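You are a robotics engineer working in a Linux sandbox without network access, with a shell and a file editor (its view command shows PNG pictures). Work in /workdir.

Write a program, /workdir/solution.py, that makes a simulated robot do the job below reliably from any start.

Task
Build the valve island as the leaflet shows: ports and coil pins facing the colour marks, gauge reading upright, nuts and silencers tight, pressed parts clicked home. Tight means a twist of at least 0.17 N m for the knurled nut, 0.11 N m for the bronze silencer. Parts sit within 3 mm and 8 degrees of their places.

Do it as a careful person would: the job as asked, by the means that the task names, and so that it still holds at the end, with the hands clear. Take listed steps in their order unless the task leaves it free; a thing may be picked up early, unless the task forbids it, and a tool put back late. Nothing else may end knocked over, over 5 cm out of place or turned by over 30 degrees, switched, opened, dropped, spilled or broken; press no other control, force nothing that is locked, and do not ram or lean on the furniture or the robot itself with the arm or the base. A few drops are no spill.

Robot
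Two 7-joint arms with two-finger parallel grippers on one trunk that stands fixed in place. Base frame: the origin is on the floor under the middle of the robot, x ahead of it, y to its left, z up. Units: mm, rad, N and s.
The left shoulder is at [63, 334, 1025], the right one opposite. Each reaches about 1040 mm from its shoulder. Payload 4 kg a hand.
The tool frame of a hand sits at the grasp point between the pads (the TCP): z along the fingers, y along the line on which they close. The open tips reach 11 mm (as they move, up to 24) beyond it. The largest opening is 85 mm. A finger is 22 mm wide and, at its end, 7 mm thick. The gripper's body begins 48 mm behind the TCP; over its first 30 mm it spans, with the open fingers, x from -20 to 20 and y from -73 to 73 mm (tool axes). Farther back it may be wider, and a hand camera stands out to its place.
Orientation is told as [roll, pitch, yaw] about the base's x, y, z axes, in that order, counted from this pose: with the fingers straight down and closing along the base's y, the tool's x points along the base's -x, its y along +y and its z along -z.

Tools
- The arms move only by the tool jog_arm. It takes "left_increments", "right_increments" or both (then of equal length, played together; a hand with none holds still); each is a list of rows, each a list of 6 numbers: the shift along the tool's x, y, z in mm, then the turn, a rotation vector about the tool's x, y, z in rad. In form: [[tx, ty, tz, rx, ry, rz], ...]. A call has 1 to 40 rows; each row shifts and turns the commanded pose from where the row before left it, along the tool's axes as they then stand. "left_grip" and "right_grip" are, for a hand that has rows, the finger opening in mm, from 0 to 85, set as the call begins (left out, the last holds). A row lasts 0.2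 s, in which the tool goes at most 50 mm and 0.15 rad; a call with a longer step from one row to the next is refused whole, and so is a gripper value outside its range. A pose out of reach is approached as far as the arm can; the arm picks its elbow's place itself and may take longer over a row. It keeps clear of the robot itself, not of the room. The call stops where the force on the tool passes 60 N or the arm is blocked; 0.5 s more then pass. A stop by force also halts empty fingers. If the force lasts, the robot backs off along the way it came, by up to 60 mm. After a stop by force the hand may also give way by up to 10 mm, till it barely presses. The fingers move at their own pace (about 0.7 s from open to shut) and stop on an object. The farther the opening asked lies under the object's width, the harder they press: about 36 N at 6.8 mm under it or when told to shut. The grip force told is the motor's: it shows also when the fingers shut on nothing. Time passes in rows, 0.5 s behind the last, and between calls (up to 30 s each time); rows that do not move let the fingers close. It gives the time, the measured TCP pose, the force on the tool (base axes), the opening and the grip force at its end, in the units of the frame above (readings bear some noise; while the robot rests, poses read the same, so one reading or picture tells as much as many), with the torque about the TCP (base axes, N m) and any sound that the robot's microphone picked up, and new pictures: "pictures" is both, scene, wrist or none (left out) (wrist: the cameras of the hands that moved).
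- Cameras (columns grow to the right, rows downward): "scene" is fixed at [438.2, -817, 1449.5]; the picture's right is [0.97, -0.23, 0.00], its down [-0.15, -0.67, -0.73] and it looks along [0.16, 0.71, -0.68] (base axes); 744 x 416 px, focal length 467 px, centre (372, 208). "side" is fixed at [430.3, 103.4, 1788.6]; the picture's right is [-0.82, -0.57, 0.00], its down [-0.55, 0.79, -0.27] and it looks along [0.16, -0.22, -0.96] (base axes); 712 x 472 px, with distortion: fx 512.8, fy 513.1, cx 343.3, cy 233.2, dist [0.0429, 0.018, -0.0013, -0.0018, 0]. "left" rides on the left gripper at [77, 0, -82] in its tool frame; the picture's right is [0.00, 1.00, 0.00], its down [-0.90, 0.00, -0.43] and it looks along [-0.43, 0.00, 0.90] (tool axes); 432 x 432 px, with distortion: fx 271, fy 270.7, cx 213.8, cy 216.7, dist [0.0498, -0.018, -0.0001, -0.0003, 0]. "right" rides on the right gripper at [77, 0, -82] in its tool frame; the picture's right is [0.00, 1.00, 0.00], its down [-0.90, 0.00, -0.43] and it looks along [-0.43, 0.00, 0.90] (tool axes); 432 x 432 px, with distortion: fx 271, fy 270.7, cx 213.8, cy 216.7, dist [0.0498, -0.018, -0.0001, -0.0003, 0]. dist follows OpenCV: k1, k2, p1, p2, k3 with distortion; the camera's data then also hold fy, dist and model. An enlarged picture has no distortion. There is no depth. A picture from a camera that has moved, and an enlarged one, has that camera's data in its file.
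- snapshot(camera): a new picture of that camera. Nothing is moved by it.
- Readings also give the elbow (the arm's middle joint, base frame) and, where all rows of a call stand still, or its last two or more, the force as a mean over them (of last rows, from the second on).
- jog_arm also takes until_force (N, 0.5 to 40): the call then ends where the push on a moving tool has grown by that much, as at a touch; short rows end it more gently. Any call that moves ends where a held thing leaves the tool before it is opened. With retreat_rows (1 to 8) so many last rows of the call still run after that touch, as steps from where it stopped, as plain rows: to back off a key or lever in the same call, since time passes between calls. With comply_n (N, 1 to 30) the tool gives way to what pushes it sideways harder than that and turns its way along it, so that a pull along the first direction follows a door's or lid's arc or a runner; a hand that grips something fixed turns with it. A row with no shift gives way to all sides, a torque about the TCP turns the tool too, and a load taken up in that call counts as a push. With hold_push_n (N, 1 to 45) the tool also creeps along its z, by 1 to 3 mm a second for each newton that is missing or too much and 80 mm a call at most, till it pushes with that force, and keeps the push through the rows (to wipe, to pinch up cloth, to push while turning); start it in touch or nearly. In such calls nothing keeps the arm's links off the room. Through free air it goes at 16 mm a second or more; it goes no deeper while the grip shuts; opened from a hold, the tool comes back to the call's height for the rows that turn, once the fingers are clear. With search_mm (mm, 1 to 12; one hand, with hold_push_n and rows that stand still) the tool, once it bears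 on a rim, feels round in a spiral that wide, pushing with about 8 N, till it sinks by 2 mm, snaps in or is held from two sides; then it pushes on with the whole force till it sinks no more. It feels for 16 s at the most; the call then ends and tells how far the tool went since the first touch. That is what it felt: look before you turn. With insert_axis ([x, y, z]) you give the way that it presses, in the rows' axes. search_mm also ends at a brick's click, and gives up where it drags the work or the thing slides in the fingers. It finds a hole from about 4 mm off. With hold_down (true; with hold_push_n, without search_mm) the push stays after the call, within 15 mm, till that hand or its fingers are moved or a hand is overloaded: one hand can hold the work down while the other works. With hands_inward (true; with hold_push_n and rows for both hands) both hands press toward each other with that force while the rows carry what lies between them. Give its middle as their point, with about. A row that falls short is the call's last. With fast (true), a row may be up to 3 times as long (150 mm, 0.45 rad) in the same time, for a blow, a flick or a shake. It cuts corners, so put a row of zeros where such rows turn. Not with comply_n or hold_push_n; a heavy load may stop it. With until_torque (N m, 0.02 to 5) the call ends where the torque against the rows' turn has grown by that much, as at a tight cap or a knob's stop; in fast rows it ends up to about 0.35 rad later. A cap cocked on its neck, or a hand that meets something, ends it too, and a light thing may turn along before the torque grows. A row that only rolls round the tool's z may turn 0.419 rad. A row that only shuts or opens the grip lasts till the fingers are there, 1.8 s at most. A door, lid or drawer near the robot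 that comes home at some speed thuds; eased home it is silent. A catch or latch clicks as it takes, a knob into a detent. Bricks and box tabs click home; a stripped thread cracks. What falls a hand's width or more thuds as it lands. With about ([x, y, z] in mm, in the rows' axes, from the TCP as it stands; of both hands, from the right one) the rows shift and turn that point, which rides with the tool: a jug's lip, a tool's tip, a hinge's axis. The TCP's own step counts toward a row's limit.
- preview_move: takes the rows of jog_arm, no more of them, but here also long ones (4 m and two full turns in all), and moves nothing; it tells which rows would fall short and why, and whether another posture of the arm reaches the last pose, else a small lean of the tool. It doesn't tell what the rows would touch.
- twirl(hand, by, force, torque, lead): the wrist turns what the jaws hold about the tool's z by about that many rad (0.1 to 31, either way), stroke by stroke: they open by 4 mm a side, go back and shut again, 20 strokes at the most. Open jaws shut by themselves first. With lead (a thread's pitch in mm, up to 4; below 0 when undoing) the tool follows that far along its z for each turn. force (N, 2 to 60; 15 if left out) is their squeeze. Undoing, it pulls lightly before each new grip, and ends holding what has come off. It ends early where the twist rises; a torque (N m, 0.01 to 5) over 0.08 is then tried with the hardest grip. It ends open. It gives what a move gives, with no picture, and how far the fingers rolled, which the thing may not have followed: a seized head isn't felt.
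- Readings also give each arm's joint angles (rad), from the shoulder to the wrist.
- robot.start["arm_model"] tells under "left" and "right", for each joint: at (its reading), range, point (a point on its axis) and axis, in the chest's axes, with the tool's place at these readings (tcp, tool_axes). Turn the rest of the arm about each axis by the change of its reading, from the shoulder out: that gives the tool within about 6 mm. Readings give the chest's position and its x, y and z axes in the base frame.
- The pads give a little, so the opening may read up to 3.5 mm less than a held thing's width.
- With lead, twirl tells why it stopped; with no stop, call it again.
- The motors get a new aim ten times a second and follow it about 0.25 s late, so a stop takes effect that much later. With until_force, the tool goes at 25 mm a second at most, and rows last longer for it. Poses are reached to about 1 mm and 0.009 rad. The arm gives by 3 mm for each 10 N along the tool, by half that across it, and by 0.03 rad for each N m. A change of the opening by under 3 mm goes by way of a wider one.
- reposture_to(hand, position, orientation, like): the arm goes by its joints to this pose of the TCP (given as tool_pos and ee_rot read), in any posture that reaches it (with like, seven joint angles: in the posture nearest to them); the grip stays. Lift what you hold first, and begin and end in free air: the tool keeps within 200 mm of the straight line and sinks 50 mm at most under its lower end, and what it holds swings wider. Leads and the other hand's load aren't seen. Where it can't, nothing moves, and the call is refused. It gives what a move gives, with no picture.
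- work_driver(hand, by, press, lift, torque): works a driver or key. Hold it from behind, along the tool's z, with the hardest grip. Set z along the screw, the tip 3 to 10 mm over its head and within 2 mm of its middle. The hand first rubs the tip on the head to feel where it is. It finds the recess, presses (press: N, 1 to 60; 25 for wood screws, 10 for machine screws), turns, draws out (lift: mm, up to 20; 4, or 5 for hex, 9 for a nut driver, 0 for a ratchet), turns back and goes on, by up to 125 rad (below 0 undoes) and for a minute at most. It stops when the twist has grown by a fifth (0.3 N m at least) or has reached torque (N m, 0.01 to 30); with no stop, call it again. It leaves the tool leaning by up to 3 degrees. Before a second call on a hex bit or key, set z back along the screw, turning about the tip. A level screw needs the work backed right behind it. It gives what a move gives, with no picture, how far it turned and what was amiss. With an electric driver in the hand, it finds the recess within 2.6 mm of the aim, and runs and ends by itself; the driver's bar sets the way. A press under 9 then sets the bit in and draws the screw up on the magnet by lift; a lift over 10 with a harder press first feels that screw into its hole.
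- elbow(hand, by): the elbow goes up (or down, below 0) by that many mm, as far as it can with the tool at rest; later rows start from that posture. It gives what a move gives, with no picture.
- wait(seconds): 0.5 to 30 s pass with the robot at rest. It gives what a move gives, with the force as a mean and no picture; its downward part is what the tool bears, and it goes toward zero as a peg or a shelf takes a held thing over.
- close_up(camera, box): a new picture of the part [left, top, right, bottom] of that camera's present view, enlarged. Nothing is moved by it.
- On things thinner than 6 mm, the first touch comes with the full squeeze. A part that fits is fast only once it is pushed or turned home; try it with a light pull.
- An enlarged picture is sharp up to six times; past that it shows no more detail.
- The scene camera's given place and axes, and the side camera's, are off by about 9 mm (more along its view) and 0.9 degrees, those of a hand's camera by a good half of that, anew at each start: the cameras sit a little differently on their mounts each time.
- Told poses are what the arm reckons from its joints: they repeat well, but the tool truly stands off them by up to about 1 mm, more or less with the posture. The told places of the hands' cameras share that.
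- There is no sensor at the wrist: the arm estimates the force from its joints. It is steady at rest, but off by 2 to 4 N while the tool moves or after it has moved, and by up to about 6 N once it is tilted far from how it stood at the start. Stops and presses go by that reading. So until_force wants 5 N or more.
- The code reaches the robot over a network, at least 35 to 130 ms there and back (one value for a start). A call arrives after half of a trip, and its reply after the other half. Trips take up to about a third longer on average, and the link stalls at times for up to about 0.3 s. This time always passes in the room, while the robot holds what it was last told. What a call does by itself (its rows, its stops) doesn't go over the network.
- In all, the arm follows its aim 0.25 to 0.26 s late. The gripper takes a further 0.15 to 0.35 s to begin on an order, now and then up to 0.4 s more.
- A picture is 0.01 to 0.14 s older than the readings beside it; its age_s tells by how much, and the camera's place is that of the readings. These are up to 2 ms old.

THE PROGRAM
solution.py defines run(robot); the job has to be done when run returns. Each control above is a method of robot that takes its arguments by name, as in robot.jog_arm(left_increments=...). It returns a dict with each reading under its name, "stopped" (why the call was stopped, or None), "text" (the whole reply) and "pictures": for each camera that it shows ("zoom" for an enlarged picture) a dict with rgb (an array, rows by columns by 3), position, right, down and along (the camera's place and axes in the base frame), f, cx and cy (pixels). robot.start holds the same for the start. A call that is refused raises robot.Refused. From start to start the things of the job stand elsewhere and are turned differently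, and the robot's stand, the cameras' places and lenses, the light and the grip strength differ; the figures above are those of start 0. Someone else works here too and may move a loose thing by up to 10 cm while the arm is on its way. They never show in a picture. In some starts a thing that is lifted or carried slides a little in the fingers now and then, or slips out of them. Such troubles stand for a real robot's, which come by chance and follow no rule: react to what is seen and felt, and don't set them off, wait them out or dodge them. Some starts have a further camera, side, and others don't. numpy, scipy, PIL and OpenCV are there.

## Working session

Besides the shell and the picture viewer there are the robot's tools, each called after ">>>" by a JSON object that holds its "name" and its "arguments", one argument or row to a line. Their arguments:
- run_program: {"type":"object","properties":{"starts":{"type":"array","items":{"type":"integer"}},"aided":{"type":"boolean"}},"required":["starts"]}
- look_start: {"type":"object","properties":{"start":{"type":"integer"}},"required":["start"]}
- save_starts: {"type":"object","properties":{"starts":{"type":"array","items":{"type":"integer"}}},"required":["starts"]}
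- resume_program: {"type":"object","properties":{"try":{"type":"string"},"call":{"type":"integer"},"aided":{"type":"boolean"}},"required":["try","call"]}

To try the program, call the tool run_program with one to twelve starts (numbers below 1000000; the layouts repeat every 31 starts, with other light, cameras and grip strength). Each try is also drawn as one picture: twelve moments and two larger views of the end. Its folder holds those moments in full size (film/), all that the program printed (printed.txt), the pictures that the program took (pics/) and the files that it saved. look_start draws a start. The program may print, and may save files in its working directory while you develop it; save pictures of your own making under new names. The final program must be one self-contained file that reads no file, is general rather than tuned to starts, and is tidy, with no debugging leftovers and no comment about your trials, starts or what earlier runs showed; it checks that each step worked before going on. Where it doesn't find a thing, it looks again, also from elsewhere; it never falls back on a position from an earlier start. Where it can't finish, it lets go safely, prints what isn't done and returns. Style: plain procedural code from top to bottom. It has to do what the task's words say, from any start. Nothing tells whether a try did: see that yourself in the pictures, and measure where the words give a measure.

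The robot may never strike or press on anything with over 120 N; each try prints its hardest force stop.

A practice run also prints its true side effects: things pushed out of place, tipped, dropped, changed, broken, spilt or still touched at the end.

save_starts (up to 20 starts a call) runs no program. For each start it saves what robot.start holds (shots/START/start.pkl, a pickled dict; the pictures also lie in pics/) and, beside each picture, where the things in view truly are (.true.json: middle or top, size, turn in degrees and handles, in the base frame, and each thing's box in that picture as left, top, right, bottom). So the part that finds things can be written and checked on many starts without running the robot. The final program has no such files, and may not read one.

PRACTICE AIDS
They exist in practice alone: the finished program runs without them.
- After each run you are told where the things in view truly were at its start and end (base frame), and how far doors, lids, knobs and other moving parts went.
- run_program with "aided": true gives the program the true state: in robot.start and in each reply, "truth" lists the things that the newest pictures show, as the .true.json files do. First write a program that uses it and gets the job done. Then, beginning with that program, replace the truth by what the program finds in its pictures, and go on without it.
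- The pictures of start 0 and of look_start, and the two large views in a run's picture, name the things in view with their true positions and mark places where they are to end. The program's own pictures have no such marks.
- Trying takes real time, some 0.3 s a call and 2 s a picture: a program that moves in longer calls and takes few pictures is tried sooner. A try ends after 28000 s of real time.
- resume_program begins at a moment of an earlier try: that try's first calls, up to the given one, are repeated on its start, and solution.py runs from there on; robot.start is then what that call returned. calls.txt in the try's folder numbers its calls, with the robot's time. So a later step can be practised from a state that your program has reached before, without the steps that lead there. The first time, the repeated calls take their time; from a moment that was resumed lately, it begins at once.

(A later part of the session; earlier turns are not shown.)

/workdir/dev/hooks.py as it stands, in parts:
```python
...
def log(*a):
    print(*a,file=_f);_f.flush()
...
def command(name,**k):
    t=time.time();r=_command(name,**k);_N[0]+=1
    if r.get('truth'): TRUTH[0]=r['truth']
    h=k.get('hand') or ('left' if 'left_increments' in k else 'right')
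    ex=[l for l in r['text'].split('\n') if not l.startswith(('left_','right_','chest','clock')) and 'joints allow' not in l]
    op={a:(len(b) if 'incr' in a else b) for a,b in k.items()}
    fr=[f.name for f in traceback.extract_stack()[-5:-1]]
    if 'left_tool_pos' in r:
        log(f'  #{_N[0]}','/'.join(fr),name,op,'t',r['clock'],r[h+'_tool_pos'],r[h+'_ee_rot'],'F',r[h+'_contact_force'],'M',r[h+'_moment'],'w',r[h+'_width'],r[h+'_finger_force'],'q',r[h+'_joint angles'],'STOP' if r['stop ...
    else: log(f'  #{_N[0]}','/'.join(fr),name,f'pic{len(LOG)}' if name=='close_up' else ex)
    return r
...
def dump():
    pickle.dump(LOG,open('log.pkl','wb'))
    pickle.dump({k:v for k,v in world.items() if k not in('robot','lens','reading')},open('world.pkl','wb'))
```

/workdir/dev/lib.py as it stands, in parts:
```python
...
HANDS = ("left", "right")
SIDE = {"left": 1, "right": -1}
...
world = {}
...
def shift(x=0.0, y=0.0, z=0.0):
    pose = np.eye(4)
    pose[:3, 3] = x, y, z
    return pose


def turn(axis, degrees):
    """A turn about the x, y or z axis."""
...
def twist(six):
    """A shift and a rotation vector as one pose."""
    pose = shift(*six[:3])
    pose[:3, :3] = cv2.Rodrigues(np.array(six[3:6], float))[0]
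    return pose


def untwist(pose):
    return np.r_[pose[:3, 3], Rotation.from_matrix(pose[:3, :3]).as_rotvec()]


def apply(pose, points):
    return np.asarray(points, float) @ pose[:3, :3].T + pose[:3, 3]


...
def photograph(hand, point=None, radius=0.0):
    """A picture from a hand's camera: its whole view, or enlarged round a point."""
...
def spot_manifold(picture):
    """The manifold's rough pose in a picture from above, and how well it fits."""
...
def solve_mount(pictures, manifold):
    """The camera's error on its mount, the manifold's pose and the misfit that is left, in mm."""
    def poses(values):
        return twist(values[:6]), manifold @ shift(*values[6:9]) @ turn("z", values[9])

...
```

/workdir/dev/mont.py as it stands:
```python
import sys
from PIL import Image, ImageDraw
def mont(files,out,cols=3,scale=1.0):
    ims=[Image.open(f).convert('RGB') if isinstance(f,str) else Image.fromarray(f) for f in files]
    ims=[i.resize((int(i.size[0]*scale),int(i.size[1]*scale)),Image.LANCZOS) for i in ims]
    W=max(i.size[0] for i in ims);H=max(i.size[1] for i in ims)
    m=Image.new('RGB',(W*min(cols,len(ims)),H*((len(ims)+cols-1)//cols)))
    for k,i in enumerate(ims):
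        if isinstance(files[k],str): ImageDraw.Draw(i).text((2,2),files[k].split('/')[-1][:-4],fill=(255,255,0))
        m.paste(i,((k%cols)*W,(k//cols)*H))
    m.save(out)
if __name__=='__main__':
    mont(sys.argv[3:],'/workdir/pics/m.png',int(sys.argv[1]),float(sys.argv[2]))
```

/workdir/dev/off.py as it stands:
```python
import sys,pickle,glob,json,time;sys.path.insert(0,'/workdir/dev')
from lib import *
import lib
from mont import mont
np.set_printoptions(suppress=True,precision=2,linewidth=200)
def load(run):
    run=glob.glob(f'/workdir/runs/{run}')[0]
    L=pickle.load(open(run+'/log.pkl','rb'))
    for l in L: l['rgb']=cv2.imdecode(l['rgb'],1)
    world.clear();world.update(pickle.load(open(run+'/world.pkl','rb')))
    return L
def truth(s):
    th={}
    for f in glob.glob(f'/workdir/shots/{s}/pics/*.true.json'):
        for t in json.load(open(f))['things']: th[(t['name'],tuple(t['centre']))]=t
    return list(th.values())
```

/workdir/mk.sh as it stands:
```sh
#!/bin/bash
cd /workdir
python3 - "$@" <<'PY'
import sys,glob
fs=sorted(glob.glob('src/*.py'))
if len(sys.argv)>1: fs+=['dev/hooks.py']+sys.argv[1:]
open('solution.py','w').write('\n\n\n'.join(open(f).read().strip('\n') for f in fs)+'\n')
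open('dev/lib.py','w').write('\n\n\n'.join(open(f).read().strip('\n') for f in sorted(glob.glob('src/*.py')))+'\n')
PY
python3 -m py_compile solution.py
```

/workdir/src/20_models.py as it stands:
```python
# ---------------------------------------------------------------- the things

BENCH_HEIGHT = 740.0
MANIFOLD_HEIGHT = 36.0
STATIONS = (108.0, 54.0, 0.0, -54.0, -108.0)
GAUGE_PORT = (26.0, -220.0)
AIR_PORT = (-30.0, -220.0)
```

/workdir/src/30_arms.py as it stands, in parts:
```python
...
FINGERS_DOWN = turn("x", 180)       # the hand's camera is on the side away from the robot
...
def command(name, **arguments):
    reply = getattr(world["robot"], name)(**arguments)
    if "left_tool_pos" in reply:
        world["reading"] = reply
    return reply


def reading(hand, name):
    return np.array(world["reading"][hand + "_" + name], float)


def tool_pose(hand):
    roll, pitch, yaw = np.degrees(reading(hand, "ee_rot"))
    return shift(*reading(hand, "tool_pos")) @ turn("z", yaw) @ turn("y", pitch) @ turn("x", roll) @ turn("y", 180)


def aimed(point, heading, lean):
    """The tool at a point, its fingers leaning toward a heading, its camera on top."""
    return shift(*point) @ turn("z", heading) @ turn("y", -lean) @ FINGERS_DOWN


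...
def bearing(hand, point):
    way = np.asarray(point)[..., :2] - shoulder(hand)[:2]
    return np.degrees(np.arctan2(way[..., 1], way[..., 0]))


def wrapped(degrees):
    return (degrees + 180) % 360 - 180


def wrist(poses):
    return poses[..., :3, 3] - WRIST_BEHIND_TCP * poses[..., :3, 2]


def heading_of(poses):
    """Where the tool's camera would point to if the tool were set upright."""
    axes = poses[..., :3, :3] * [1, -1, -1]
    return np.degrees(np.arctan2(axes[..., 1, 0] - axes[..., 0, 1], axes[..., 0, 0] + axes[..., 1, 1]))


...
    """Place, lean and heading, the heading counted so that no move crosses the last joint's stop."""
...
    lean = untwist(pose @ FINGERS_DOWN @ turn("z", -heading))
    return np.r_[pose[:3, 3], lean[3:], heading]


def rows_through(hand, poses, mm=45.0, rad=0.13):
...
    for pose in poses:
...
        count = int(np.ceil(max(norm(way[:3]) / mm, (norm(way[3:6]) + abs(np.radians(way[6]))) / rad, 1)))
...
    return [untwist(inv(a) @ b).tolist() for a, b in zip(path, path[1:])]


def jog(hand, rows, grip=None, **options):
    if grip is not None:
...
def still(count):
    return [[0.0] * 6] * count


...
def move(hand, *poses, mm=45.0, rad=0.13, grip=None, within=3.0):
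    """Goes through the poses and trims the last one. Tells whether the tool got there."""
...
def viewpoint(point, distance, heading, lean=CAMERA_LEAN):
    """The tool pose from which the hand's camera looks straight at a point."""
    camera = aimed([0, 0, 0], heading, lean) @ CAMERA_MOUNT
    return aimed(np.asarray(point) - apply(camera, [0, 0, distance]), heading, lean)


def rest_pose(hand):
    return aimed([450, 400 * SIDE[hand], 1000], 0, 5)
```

View /workdir/pics/m.png

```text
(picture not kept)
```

```bash
cd /workdir
sed -i 's/AIR_PORT = (-29.0/AIR_PORT = (-30.0/' src/20_models.py
python3 - <<'EOF'
import re
s=open('src/30_arms.py').read()
a=s.index('def coordinates');b=s.index('def jog')
s=s[:a]+'''def coordinates(hand, pose, about=0.0):
    """Place, lean and heading, the heading counted so that no move crosses the last joint's stop."""
    middle = bearing(hand, wrist(pose)) + about
    heading = middle + wrapped(heading_of(pose) - middle)
    lean = untwist(pose @ FINGERS_DOWN @ turn("z", -heading))
    return np.r_[pose[:3, 3], lean[3:], heading]


def rows_through(hand, poses, mm=45.0, rad=0.13):
    """The rows that take the tool from where it is through the poses."""
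    last_joint = np.degrees(reading(hand, "joint angles")[6])
    stages = [coordinates(hand, tool_pose(hand), -SIDE[hand] * last_joint / 2)]
    for pose in poses:
        first = stages[-1]
        way = coordinates(hand, pose) - first
        count = int(np.ceil(max(norm(way[:3]) / mm, (norm(way[3:6]) + abs(np.radians(way[6]))) / rad, 1)))
        stages += [first + way * (i + 1) / count for i in range(count)]
    path = [twist(stage) @ turn("z", stage[6]) @ FINGERS_DOWN for stage in stages]
    return [untwist(inv(a) @ b).tolist() for a, b in zip(path, path[1:])]


'''+s[b:]
open('src/30_arms.py','w').write(s)
EOF
cat > dev/x2.py <<'EOF'
def tip(w): return -32.8+np.sqrt(57.15**2-(w/2-5)**2)
def setup(robot):
    world.update({'robot':robot,'reading':robot.start,'lens':robot.start['pictures'],'mount error':{h:np.eye(4) for h in HANDS},'manifold':{}})
    for h in HANDS: move(h,rest_pose(h))
    move('left',viewpoint([660,-40,776],330,-20))
    sc,M=spot_manifold(photograph('left'))
    for h in HANDS:
        s=SIDE[h];pics=[]
        for y,d,hd,lean in [(30,190,-15,27),(50,180,-65,30),(50,190,25,40),(0,270,-35,35),(30,220,-20,50)]:
            ok=move(h,viewpoint(apply(M,[0,y*s,0]),d,hd*s,lean));pics.append(photograph(h))
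        e,P,r=solve_mount(pics,M);world['mount error'][h]=e;world['manifold'][h]=P
        log(round(sc,2),h,untwist(e)[:3],P[:3,3],round(np.degrees(untwist(P)[5]),2),round(r,2))
        move(h,rest_pose(h))
def up(P,z): Q=P.copy();Q[2,3]=z;return Q
def take(h,part,g,w):
    G=part@g
    move(h,up(tool_pose(h),900),up(G,900),shift(z=50)@G,grip=w+16)
    move(h,G,mm=20,within=.4);jog(h,still(1),grip=0)
    move(h,up(G,900));photograph(h,apply(tool_pose(h),[0,0,15]),45)
def rel(h,g,goal,tag):
    e=untwist(inv(goal)@tool_pose(h)@inv(g));r=world['reading']
    ex=[l for l in r['text'].split('\n') if not l.startswith(('left_','right_','chest','clock')) and 'joints allow' not in l]
    log('>>',tag,e[:3],np.degrees(e[3:]),'F',reading(h,'contact_force'),'M',reading(h,'moment'),'w',reading(h,'width'),reading(h,'finger_force'),ex or '')
def down(h,mm,f,step=2):
    return jog(h,rows_through(h,[shift(z=-mm)@tool_pose(h)],step)+still(2),until_force=f)
def put(h,g,goal,above,presses):
    G=goal@g
    move(h,up(G,920),shift(z=above)@G,within=.25);rel(h,g,goal,'above');photograph(h,apply(tool_pose(h),[0,0,15]),45)
    down(h,above+3,6,3);rel(h,g,goal,'touch')
    for i in range(presses):
        jog(h,rows_through(h,[shift(z=-1.5)@tool_pose(h)],1)+still(2));rel(h,g,goal,'press')
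        if norm(reading(h,'contact_force'))>42:break
def free(h,g,goal,w):
    f=reading(h,'contact_force')[2]
    jog(h,rows_through(h,[shift(z=max(f-2,0)*.28)@tool_pose(h)],3)+still(2));rel(h,g,goal,'eased')
    jog(h,still(1),grip=w+12);rel(h,g,goal,'open')
    move(h,up(tool_pose(h),900));photograph(h,goal[:3,3],50)
    log([(t['name'],apply(inv(world['manifold'][h]),t['centre']),t['yaw'],t['tilt']) for t in TRUTH[0] if t['centre'][2]>778])
def run(robot):
  try:
    setup(robot);h='left';M=world['manifold'][h]
    g=aimed([-4,0,15],0,25)@shift(z=8-tip(30));goal=M
    take(h,shift(543,270,740)@turn('z',44)@shift(4),g,30);put(h,g,goal,12,10);free(h,g,goal,30)
    g=aimed([0,0,19],0,25)@shift(z=9-tip(22));goal=M@shift(8,0,26)
    take(h,shift(487,54,740)@turn('z',17)@shift(7),g,22);put(h,g,goal,48,4);free(h,g,goal,22)
    g=aimed([0,0,10],0,0)@shift(z=7-tip(24));goal=M@shift(8,0,56)
    take(h,shift(471,230,740),g,25);put(h,g,goal,18,0)
    for i in range(3):
        r=command('twirl',hand=h,by=10,force=15,torque=0.22,lead=1.25);rel(h,g,goal,'twirl')
        photograph(h,goal[:3,3],40);log([(t['centre'],t['yaw'],t['tilt']) for t in TRUTH[0] if t['centre'][2]>830])
        if 'tight' in r['text'] or r['stopped']: break
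    free(h,g,goal,25)
    move(h,rest_pose(h));h='right';M=world['manifold'][h]
    g=aimed([0,0,35],0,25)@shift(z=9-tip(23));goal=M@shift(*AIR_PORT,-12.5)
    take(h,shift(543,-194,740),g,23);put(h,g,goal,18,10);free(h,g,goal,23)
    g=aimed([0,0,30],0,0)@shift(z=11-tip(18));goal=M@shift(26,-162,-8)
    take(h,shift(541,-432,740),g,20);put(h,g,goal,12,0)
    for i in range(3):
        r=command('twirl',hand=h,by=10,force=15,torque=0.15,lead=1.25);rel(h,g,goal,'twirl')
        photograph(h,goal[:3,3],40);log([(t['centre'],t['yaw'],t['tilt']) for t in TRUTH[0] if 'sil' in t['name']])
        if 'tight' in r['text'] or r['stopped']: break
    free(h,g,goal,20)
  finally: dump()
EOF
./mk.sh dev/x2.py
```

```text
(no output)
```

>>> {"name": "run_program", "arguments": {
  "starts": [9],
  "aided": true
}}

```text
start 9: the program ran to its end; ended at 479 s after 156 calls; force stops 0; side effects: none; picture: runs/008_start9/film.png
truly, at the start (base frame, mm): solenoid coil middle [487.0, 54.0, 755.0], turned -73.0 degrees; solenoid coil middle [436.0, 307.0, 755.0], turned 13.0 degrees; solenoid coil middle [515.0, -128.0, 755.0], turned 73.0 degrees; solenoid coil middle [400.0, 95.0, 755.0], turned 71.0 degrees; red valve middle [708.0, 407.0, 775.0], turned 45.0 degrees; knurled nut middle [471.0, 230.0, 747.0], turned -174.0 degrees; yellow valve middle [674.0, 282.0, 775.0], turned 11.0 degrees; knurled nut middle [476.0, -336.0, 747.0], turned 122.0 degrees; green valve middle [543.0, 270.0, 775.0], turned -46.0 degrees; knurled nut middle [688.0, -178.0, 747.0], turned -171.0 degrees; blue valve middle [523.0, 161.0, 775.0], turned -20.0 degrees; knurled nut middle [486.0, 1.0, 747.0], turned 156.0 degrees; blanking plate middle [415.0,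 -79.0, 748.0], turned -108.0 degrees; bronze silencer middle [541.0, -432.0, 762.0], turned 32.0 degrees; bronze silencer middle [488.0, -81.0, 762.0], turned -13.0 degrees; air coupling middle [543.0, -194.0, 766.0], turned -141.0 degrees
truly, at the end (base frame, mm): solenoid coil middle [618.0, 24.0, 819.0], turned -90.0 degrees; solenoid coil middle [436.0, 307.0, 755.0], turned 13.0 degrees; solenoid coil middle [515.0, -128.0, 755.0], turned 73.0 degrees; solenoid coil middle [400.0, 95.0, 755.0], turned 71.0 degrees; red valve middle [708.0, 407.0, 775.0], turned 45.0 degrees; knurled nut middle [626.0, 24.0, 843.0], turned -77.0 degrees; yellow valve middle [674.0, 282.0, 775.0], turned 11.0 degrees; knurled nut middle [476.0, -336.0, 747.0], turned 122.0 degrees; green valve middle [614.0, 24.0, 811.0], turned -89.0 degrees; knurled nut middle [688.0, -178.0, 747.0], turned -171.0 degrees; blue valve middle [523.0, 161.0, 775.0], turned -20.0 degrees; knurled nut middle [486.0, 1.0, 747.0], turned 156.0 degrees; blanking plate middle [415.0, -79.0, 748.0], turned -108.0 degrees; bronze silencer middle [644.0, -138.0, 790.0], turned 36.0 degrees; bronze silencer middle [488.0, -81.0, 762.0], turned -13.0 degrees; air coupling middle [588.0, -196.0, 790.0], turned -141.0 degrees
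```

```bash
cd /workdir; R=$(ls -d runs/* | tail -1); grep -v "^  #" $R/log.txt | cut -c1-420
```

```text
0.66 left [3.45 2.59 7.71] [618.22  24.11 777.09] 0.27 0.11
0.66 right [-3.09  4.54 -6.9 ] [617.77  24.65 776.52] -0.02 0.04
>> above [-0.08  0.84 12.16] [-0.    0.19  0.05] F [-0.5  2.4 -0.8] M [-0.21  0.15 -0.1 ] w 29.9 38.9 
>> touch [ 1.05 -0.22 -0.83] [-0.1   0.13  0.  ] F [1.2 0.9 3.8] M [-0.33  0.07 -0.14] w 29.9 38.8 ['heard: snap']
>> press [ 1.05 -0.16 -0.83] [-0.    0.13  0.05] F [0.4 1.4 5.3] M [-0.38  0.08 -0.06] w 29.9 39.6 
>> press [ 1.05 -0.16 -0.83] [-0.    0.13  0.05] F [-0.7  2.1  8.3] M [-0.34  0.19 -0.08] w 29.9 38.7 
>> press [ 0.95 -0.16 -0.93] [-0.    0.13  0.05] F [-1.3  2.4  9.8] M [-0.24  0.16 -0.04] w 29.9 39.0 
>> press [ 1.   -0.16 -0.91] [-0.    0.02  0.05] F [-2.4  3.3 12.8] M [-0.28  0.17  0.01] w 29.9 38.9 
>> press [ 1.   -0.22 -0.91] [-0.1   0.02  0.  ] F [-2.8  3.6 14.3] M [-0.24  0.23  0.02] w 29.9 38.7 
>> press [ 1.06 -0.22 -0.89] [-0.1 -0.1  0. ] F [-3.8  4.5 17.3] M [-0.24  0.25  0.11] w 29.9 38.3 
>> press [ 1.12 -0.22 -0.87] [-0.1  -0.21  0.  ] F [-4.5  4.9 18.5] M [-0.28  0.19  0.12] w 29.9 38.7 
>> press [ 1.12 -0.22 -0.87] [-0.1  -0.21  0.  ] F [-5.9  5.5 21.5] M [-0.21  0.12  0.02] w 29.9 38.5 
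>> press [ 1.08 -0.19 -0.95] [-0.05 -0.32  0.03] F [-6.5  5.8 23. ] M [-0.21  0.07  0.  ] w 29.9 39.4 
>> press [ 1.16 -0.24 -0.92] [-0.15 -0.5   0.04] F [-7.9  6.7 25.8] M [-0.25 -0.05 -0.06] w 29.9 38.8 
>> eased [ 1.11 -0.26 -0.94] [-0.21 -0.38  0.07] F [-6.2  4.7 15.7] M [-0.34 -0.26 -0.09] w 29.9 38.8 
>> open [ 1.11 -0.16 -1.04] [-0.21 -0.38  0.07] F [-1.3  2.6  0.8] M [-0.33 -0.3   0.04] w 42.3 0.1 
[('green valve', array([-4.22, -0.09, 33.91]), -89.0, 0)]
>> above [-0.24  0.45 48.05] [ 0.    0.31 -0.29] F [-0.8  1.6 -0.1] M [ 0.   -0.08 -0.03] w 21.9 38.9 
>> touch [-0.08  0.05  1.16] [ 0.    0.19 -0.24] F [0.3 2.2 2.9] M [-0.07 -0.03 -0.15] w 21.9 39.4 ["stopped in row 18 (left hand): the force on the tool changed by as much as was asked; the commanded pose now lies on the row's line, as far along as the tool got"]
>> press [-0.08  0.07  1.16] [ 0.    0.19 -0.12] F [-0.4  2.6  4.5] M [-0.07 -0.02 -0.21] w 21.9 38.9 
>> press [0.02 0.   1.06] [-0.1   0.19 -0.17] F [-1.6  3.2  7.3] M [-0.14 -0.02 -0.23] w 21.9 38.6 
>> press [ 0.02 -0.1   1.06] [-0.1   0.19 -0.17] F [-2.   3.4  8.7] M [-0.14  0.05 -0.25] w 21.9 38.8 
>> press [ 0.15 -0.2   1.07] [-0.1   0.13 -0.17] F [-3.   4.2 11.3] M [-0.22  0.04 -0.15] w 21.9 39.0 
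>> eased [ 0.22 -0.3   1.06] [-0.1   0.19 -0.17] F [-1.7  3.3  7.3] M [-0.21 -0.05 -0.12] w 21.9 38.9 
>> open [-0.14 -0.25  1.05] [ 0.    0.31 -0.29] F [-0.8  3.2  1.4] M [-0.34  0.06 -0.12] w 34.0 0.0 
[('solenoid coil', array([-0.22, -0.11, 41.91]), -90.0, 0), ('green valve', array([-4.22, -0.09, 33.91]), -89.0, 0)]
>> above [ 0.06 -0.5  18.69] [-0.11 -0.4   0.05] F [ 0.3  2.4 -0.4] M [-0.32 -0.2   0.12] w 24.5 38.1 
>> touch [ 0.37 -0.15  8.59] [ 0.   -0.4   0.05] F [1.  2.1 1.1] M [-0.18  0.1   0.16] w 24.0 38.9 ["stopped in row 5 (left hand): the force on the tool changed by as much as was asked; the commanded pose now lies on the row's line, as far along as the tool got"]
>> twirl [ 0.31 -0.49  6.89] [  0.55  -0.59 -33.36] F [0.6 1.1 0.4] M [-0.2   0.07  0.13] w 36.4 0.1 ['fingers rolled: 10.001', 'strokes: 5']
[([626.0, 24.0, 847.0], -11.0, 0)]
>> twirl [-0.16  0.44  4.6 ] [  1.43  -0.58 -66.82] F [0.9 1.8 0.3] M [-0.14  0.06  0.  ] w 35.2 0.1 ['fingers rolled: 10.001', 'strokes: 5']
[([626.0, 24.0, 845.0], 136.0, 0)]
>> twirl [0.28 0.02 3.81] [  2.41  -0.53 -99.89] F [ 0.5  1.7 -0.4] M [-0.08 -0.03  0.23] w 35.2 0.1 ['fingers rolled: 10.001', 'strokes: 5']
[([626.0, 24.0, 843.0], -77.0, 0)]
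>> eased [0.28 0.02 3.81] [  2.41  -0.53 -99.89] F [ 0.5  1.6 -0.2] M [-0.11 -0.03  0.21] w 35.2 0.0 
>> open [0.28 0.02 3.81] [  2.41  -0.53 -99.89] F [ 0.7  1.7 -0.2] M [-0.1  -0.01  0.19] w 37.2 0.0 
[('solenoid coil', array([-0.22, -0.11, 41.91]), -90.0, 0), ('knurled nut', array([ 7.78, -0.15, 65.91]), -77.0, 0), ('green valve', array([-4.22, -0.09, 33.91]), -89.0, 0)]
>> above [-0.2   0.42 18.21] [-0.26  0.02 -0.01] F [ 0.4  1.8 -1.2] M [-0.17 -0.16 -0.04] w 22.8 38.8 
>> touch [ 0.44 -0.38  5.15] [-0.26 -0.38 -0.02] F [ 2.2 -1.1 -2.7] M [0.1  0.01 0.25] w 22.8 39.2 ["stopped in row 7 (right hand): the force on the tool changed by as much as was asked; the commanded pose now lies on the row's line, as far along as the tool got"]
>> press [ 0.35 -0.46  5.2 ] [-0.47  0.08 -0.11] F [ 1.9 -2.8 -0.1] M [ 0.01 -0.07  0.14] w 22.8 39.3 
>> press [ 0.35 -0.47  5.2 ] [-0.36  0.08 -0.06] F [ 1.  -2.2  1.7] M [-0.03 -0.08  0.12] w 22.8 39.0 
>> press [ 0.3  -0.47  5.21] [-0.36  0.02 -0.06] F [ 0.  -2.5  5.2] M [-0.02 -0.06  0.12] w 22.8 38.6 
>> press [ 0.4  -0.37  5.02] [-0.36 -0.1  -0.06] F [-0.6 -2.6  6.8] M [-0.04 -0.06  0.15] w 22.8 39.4 
>> press [ 0.4  -0.37  4.32] [-0.36 -0.1  -0.06] F [-1.  -3.6 10.1] M [0.08 0.09 0.11] w 22.8 38.6 
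>> press [ 0.5  -0.37  3.83] [-0.36 -0.21 -0.06] F [-2.1 -3.  12. ] M [0.04 0.02 0.06] w 22.8 38.4 
>> press [ 0.5  -0.38  0.92] [-0.36 -0.1  -0.18] F [-1.7 -2.9  8.7] M [ 0.06 -0.07  0.08] w 22.8 38.9 ['heard: snap']
>> press [ 0.2  -0.48  0.12] [-0.47 -0.1  -0.23] F [-2.1 -4.   9.3] M [ 0.08 -0.12  0.17] w 22.8 38.6 
>> press [ 0.19 -0.58  0.13] [-0.47 -0.21 -0.23] F [-2.7 -4.3 12.5] M [ 0.06 -0.07  0.15] w 22.8 38.8 
>> press [ 0.24 -0.48  0.04] [-0.36 -0.27 -0.18] F [-3.1 -3.4 14.2] M [ 0.09 -0.04  0.11] w 22.8 38.6 
>> eased [ 0.3  -0.57  0.03] [-0.36 -0.21 -0.06] F [-1.6 -2.9  9. ] M [ 0.1  -0.06  0.15] w 22.8 38.6 
>> open [ 0.15 -0.49  0.02] [-0.26 -0.15 -0.13] F [ 1.  -0.1 -3. ] M [ 0.06 -0.18  0.14] w 35.5 0.1 
[('solenoid coil', array([ 0.23, -0.65, 42.48]), -90.0, 0), ('knurled nut', array([ 8.23, -0.64, 66.48]), -77.0, 0), ('green valve', array([-3.77, -0.65, 34.48]), -89.0, 0), ('air coupling', array([ -29.71, -220.65,   13.48]), -141.0, 1)]
>> above [ 0.17 -0.05 12.07] [0.11 0.   0.22] F [ 0.9  1.2 -4.3] M [-0.12 -0.02  0.03] w 18.4 38.7 
>> touch [ 0.37 -0.45  5.47] [0.11 0.   0.22] F [ 0.6  0.7 -2.7] M [-0.16 -0.08 -0.05] w 18.4 38.6 ["stopped in row 6 (right hand): the force on the tool changed by as much as was asked; the commanded pose now lies on the row's line, as far along as the tool got"]
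>> twirl [ 0.14 -0.32  3.28] [  0.57   0.07 -32.96] F [ 0.7  2.5 -1. ] M [-0.44 -0.01 -0.02] w 28.1 0.0 ['fingers rolled: 10.001', 'strokes: 5']
[([644.0, -138.0, 793.0], 179.0, 0), ([488.0, -81.0, 762.0], -13.0, 0)]
>> twirl [ 0.7  -0.43  1.38] [  1.2   -0.27 -65.97] F [-0.5  0.3 -2.8] M [-0.1  -0.28  0.1 ] w 28.1 0.0 ['fingers rolled: 10.001', 'strokes: 5']
[([644.0, -138.0, 791.0], -34.0, 0), ([488.0, -81.0, 762.0], -13.0, 0)]
>> twirl [ 0.07 -0.04  0.69] [ 1.27 -0.89  8.31] F [-0.8 -0.7 -2.6] M [ 0.04 -0.15  0.06] w 28.1 0.0 ['fingers rolled: 4.904', 'strokes: 5', 'stopped: the twist at the wrist rose to the torque asked for']
[([644.0, -138.0, 790.0], 36.0, 0), ([488.0, -81.0, 762.0], -13.0, 0)]
>> eased [ 0.07 -0.04  0.69] [ 1.27 -0.89  8.31] F [-0.5 -0.6 -2.9] M [-0.01 -0.1   0.05] w 28.1 0.0 
>> open [ 0.07 -0.04  0.69] [ 1.27 -0.89  8.31] F [-0.5 -0.5 -2.8] M [ 0.   -0.15  0.05] w 32.0 0.0 
[('solenoid coil', array([ 0.23, -0.65, 42.48]), -90.0, 0), ('knurled nut', array([ 8.23, -0.64, 66.48]), -77.0, 0), ('green valve', array([-3.77, -0.65, 34.48]), -89.0, 0), ('bronze silencer', array([  26.27, -162.64,   13.48]), 36.0, 0), ('air coupling', array([ -29.71, -220.65,   13.48]), -141.0, 1)]
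```

```bash
cd /workdir
grep -n "twirl\|/down/" runs/008_start9/log.txt | grep "#" | sed 's/{.*} t/ t/' | cut -c1-130; 
sed -i "s/'t',r\['clock'\],/'t',r['clock'],f'({time.time()-t:.1f}s)',/; s/else ex)/else ex,f'({time.time()-t:.1f}s)')/" dev/hooks.py; grep -c "time.time()-t" dev/hooks.py
```

```text
42:  #39 run/put/down/jog jog_arm  t 75.2 [608.8, 23.9, 805.3] [0.002, 0.434, -3.136] F [1.2, 0.9, 3.8] M [-0.33, 0.07, -0.14] w 2
88:  #70 run/put/down/jog jog_arm  t 116.3 [619.9, 24.2, 836.9] [0.0, 0.433, -3.141] F [0.3, 2.2, 2.9] M [-0.07, -0.03, -0.15] w 2
122:  #95 run/put/down/jog jog_arm  t 146.4 [626.4, 24.0, 868.6] [0.0, 0.007, -3.136] F [1.0, 2.1, 1.1] M [-0.18, 0.1, 0.16] w 24.
124:  #96 _run_module_as_main/_run_code/<module>/run twirl  t 193.1 [626.2, 23.5, 866.9] [-0.012, 0.007, 2.564] F [0.6, 1.1, 0.4] 
128:  #98 _run_module_as_main/_run_code/<module>/run twirl  t 239.3 [625.5, 24.2, 864.6] [-0.025, -0.005, 1.98] F [0.9, 1.8, 0.3] 
132:  #100 _run_module_as_main/_run_code/<module>/run twirl  t 286.7 [625.6, 23.7, 863.8] [-0.03, -0.023, 1.403] F [0.5, 1.7, -0.4
156:  #118 run/put/down/jog jog_arm  t 309.8 [581.5, -195.5, 817.7] [0.005, 0.443, -3.14] F [2.2, -1.1, -2.7] M [0.1, 0.01, 0.25] 
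199:  #146 run/put/down/jog jog_arm  t 346.2 [644.1, -137.9, 817.2] [-0.002, 0.0, -3.138] F [0.6, 0.7, -2.7] M [-0.16, -0.08, -0.0
201:  #147 _run_module_as_main/_run_code/<module>/run twirl  t 392.1 [643.8, -138.1, 815.0] [-0.009, -0.004, 2.566] F [0.7, 2.5, -
205:  #149 _run_module_as_main/_run_code/<module>/run twirl  t 437.9 [643.8, -138.4, 813.1] [-0.019, -0.007, 1.99] F [-0.5, 0.3, -
209:  #151 _run_module_as_main/_run_code/<module>/run twirl  t 475.6 [643.2, -138.4, 812.4] [-0.021, 0.017, -2.997] F [-0.8, -0.7,
2
```

```bash
cd /workdir; sed '/^def run/,$d' dev/x2.py > dev/xh.py; cat > dev/x3.py <<'EOF'
def nut(h):
    photograph(h,apply(tool_pose(h),[0,0,15]),40);log('   truth',[(t['centre'],t['yaw'],t['tilt']) for t in TRUTH[0] if t['centre'][2]>830])
def rows_of(path): return [untwist(inv(a)@b).tolist() for a,b in zip(path,path[1:])]
def run(robot):
  try:
    world.update({'robot':robot,'reading':robot.start,'lens':{h:dict(rgb=np.zeros((432,432,3)),f=271,cx=213.8,cy=216.7) for h in HANDS},'mount error':{h:np.eye(4) for h in HANDS}})
    M=shift(618.22,24.11,776)@turn('z',.27);world['manifold']={'left':M};h='left'
    g=aimed([0,0,10],0,0)@shift(z=7-tip(24));goal=M@shift(8,0,58)
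    rel(h,g,goal,'start');nut(h)
    jog(h,[[0,0,0.1,0,0,.4]]*3);rel(h,g,goal,'turn');nut(h)
    jog(h,still(1),grip=32)
    def at(z,hd=0): return goal@turn('z',hd)@aimed([0,0,z],0,25)@shift(z=10-tip(26))
    move(h,at(15),within=.4);jog(h,still(1),grip=26.5)
    for z,a,b,n,per in ((15,7,1.8,2,1),(15,7,2.5,2,1),(14,7,1.8,2,2),(13,8,2.2,4,2),(12,8,2.2,5,2),(11,8,2.2,5,2),(10,8,2.2,5,2)):
        move(h,at(z),within=.4);C=tool_pose(h);path=[C,shift(-a)@C]
        for i in range(n):
            for s in (1,-1):
                path+=[shift(s*x,-s*b)@C for x in np.linspace(-a,a,per+1)]
        path+=[shift(-a)@C,C]
        t=world['reading']['clock'];jog(h,rows_of(path));log('roll',a,b,n,per,world['reading']['clock']-t);nut(h)
    g=inv(goal)@at(9)
    for grip in (22,20.5,0):
        jog(h,still(1),grip=31);move(h,at(9,15),within=.4);rel(h,g,goal,'free')
        jog(h,still(1),grip=grip);jog(h,still(3));rel(h,g,goal,'grip')
        jog(h,rows_of([at(9,15-3*i) for i in range(11)])+still(3),until_torque=0.3);rel(h,g,goal,'turn')
        jog(h,still(3));rel(h,g,goal,'hold')
        jog(h,still(1),grip=31);jog(h,still(3));rel(h,g,goal,'open');nut(h)
    move(h,at(9,15),within=.4);jog(h,still(1),grip=0);jog(h,still(3));rel(h,g,goal,'grip')
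    for i in range(12):
        jog(h,rows_of([at(9,15-4*i),at(9,11-4*i)])+still(3));rel(h,g,goal,'step')
    jog(h,still(1),grip=31);jog(h,still(3));rel(h,g,goal,'open');nut(h)
  finally: dump()
EOF
./mk.sh dev/xh.py dev/x3.py
```

```text
(no output)
```

>>> {"name": "resume_program", "arguments": {
  "try": "runs/008_start9",
  "call": 95,
  "aided": true
}}

```text
start 9: the program ran to its end; ended at 295 s after 109 calls; force stops 0; side effects: none; picture: runs/009_start9/film.png
truly, at the start (base frame, mm): solenoid coil middle [487.0, 54.0, 755.0], turned -73.0 degrees; solenoid coil middle [436.0, 307.0, 755.0], turned 13.0 degrees; solenoid coil middle [515.0, -128.0, 755.0], turned 73.0 degrees; solenoid coil middle [400.0, 95.0, 755.0], turned 71.0 degrees; red valve middle [708.0, 407.0, 775.0], turned 45.0 degrees; knurled nut middle [471.0, 230.0, 747.0], turned -174.0 degrees; yellow valve middle [674.0, 282.0, 775.0], turned 11.0 degrees; knurled nut middle [476.0, -336.0, 747.0], turned 122.0 degrees; green valve middle [543.0, 270.0, 775.0], turned -46.0 degrees; knurled nut middle [688.0, -178.0, 747.0], turned -171.0 degrees; blue valve middle [523.0, 161.0, 775.0], turned -20.0 degrees; knurled nut middle [486.0, 1.0, 747.0], turned 156.0 degrees; blanking plate middle [415.0, -79.0, 748.0], turned -108.0 degrees; bronze silencer middle [541.0, -432.0, 762.0], turned 32.0 degrees; bronze silencer middle [488.0, -81.0, 762.0], turned -13.0 degrees; air coupling middle [543.0, -194.0, 766.0], turned -141.0 degrees
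truly, at the end (base frame, mm): solenoid coil middle [619.0, 24.0, 819.0], turned -92.0 degrees; solenoid coil middle [436.0, 307.0, 755.0], turned 13.0 degrees; solenoid coil middle [515.0, -128.0, 755.0], turned 73.0 degrees; solenoid coil middle [400.0, 95.0, 755.0], turned 71.0 degrees; red valve middle [708.0, 407.0, 775.0], turned 45.0 degrees; knurled nut middle [626.0, 24.0, 844.0], turned 140.0 degrees; yellow valve middle [674.0, 282.0, 775.0], turned 11.0 degrees; knurled nut middle [476.0, -336.0, 747.0], turned 122.0 degrees; green valve middle [614.0, 24.0, 811.0], turned -89.0 degrees; knurled nut middle [688.0, -178.0, 747.0], turned -171.0 degrees; blue valve middle [523.0, 161.0, 775.0], turned -20.0 degrees; knurled nut middle [486.0, 1.0, 747.0], turned 156.0 degrees; blanking plate middle [415.0, -79.0, 748.0], turned -108.0 degrees; bronze silencer middle [541.0, -432.0, 762.0], turned 32.0 degrees; bronze silencer middle [488.0, -81.0, 762.0], turned -13.0 degrees; air coupling middle [543.0, -194.0, 766.0], turned -141.0 degrees
```

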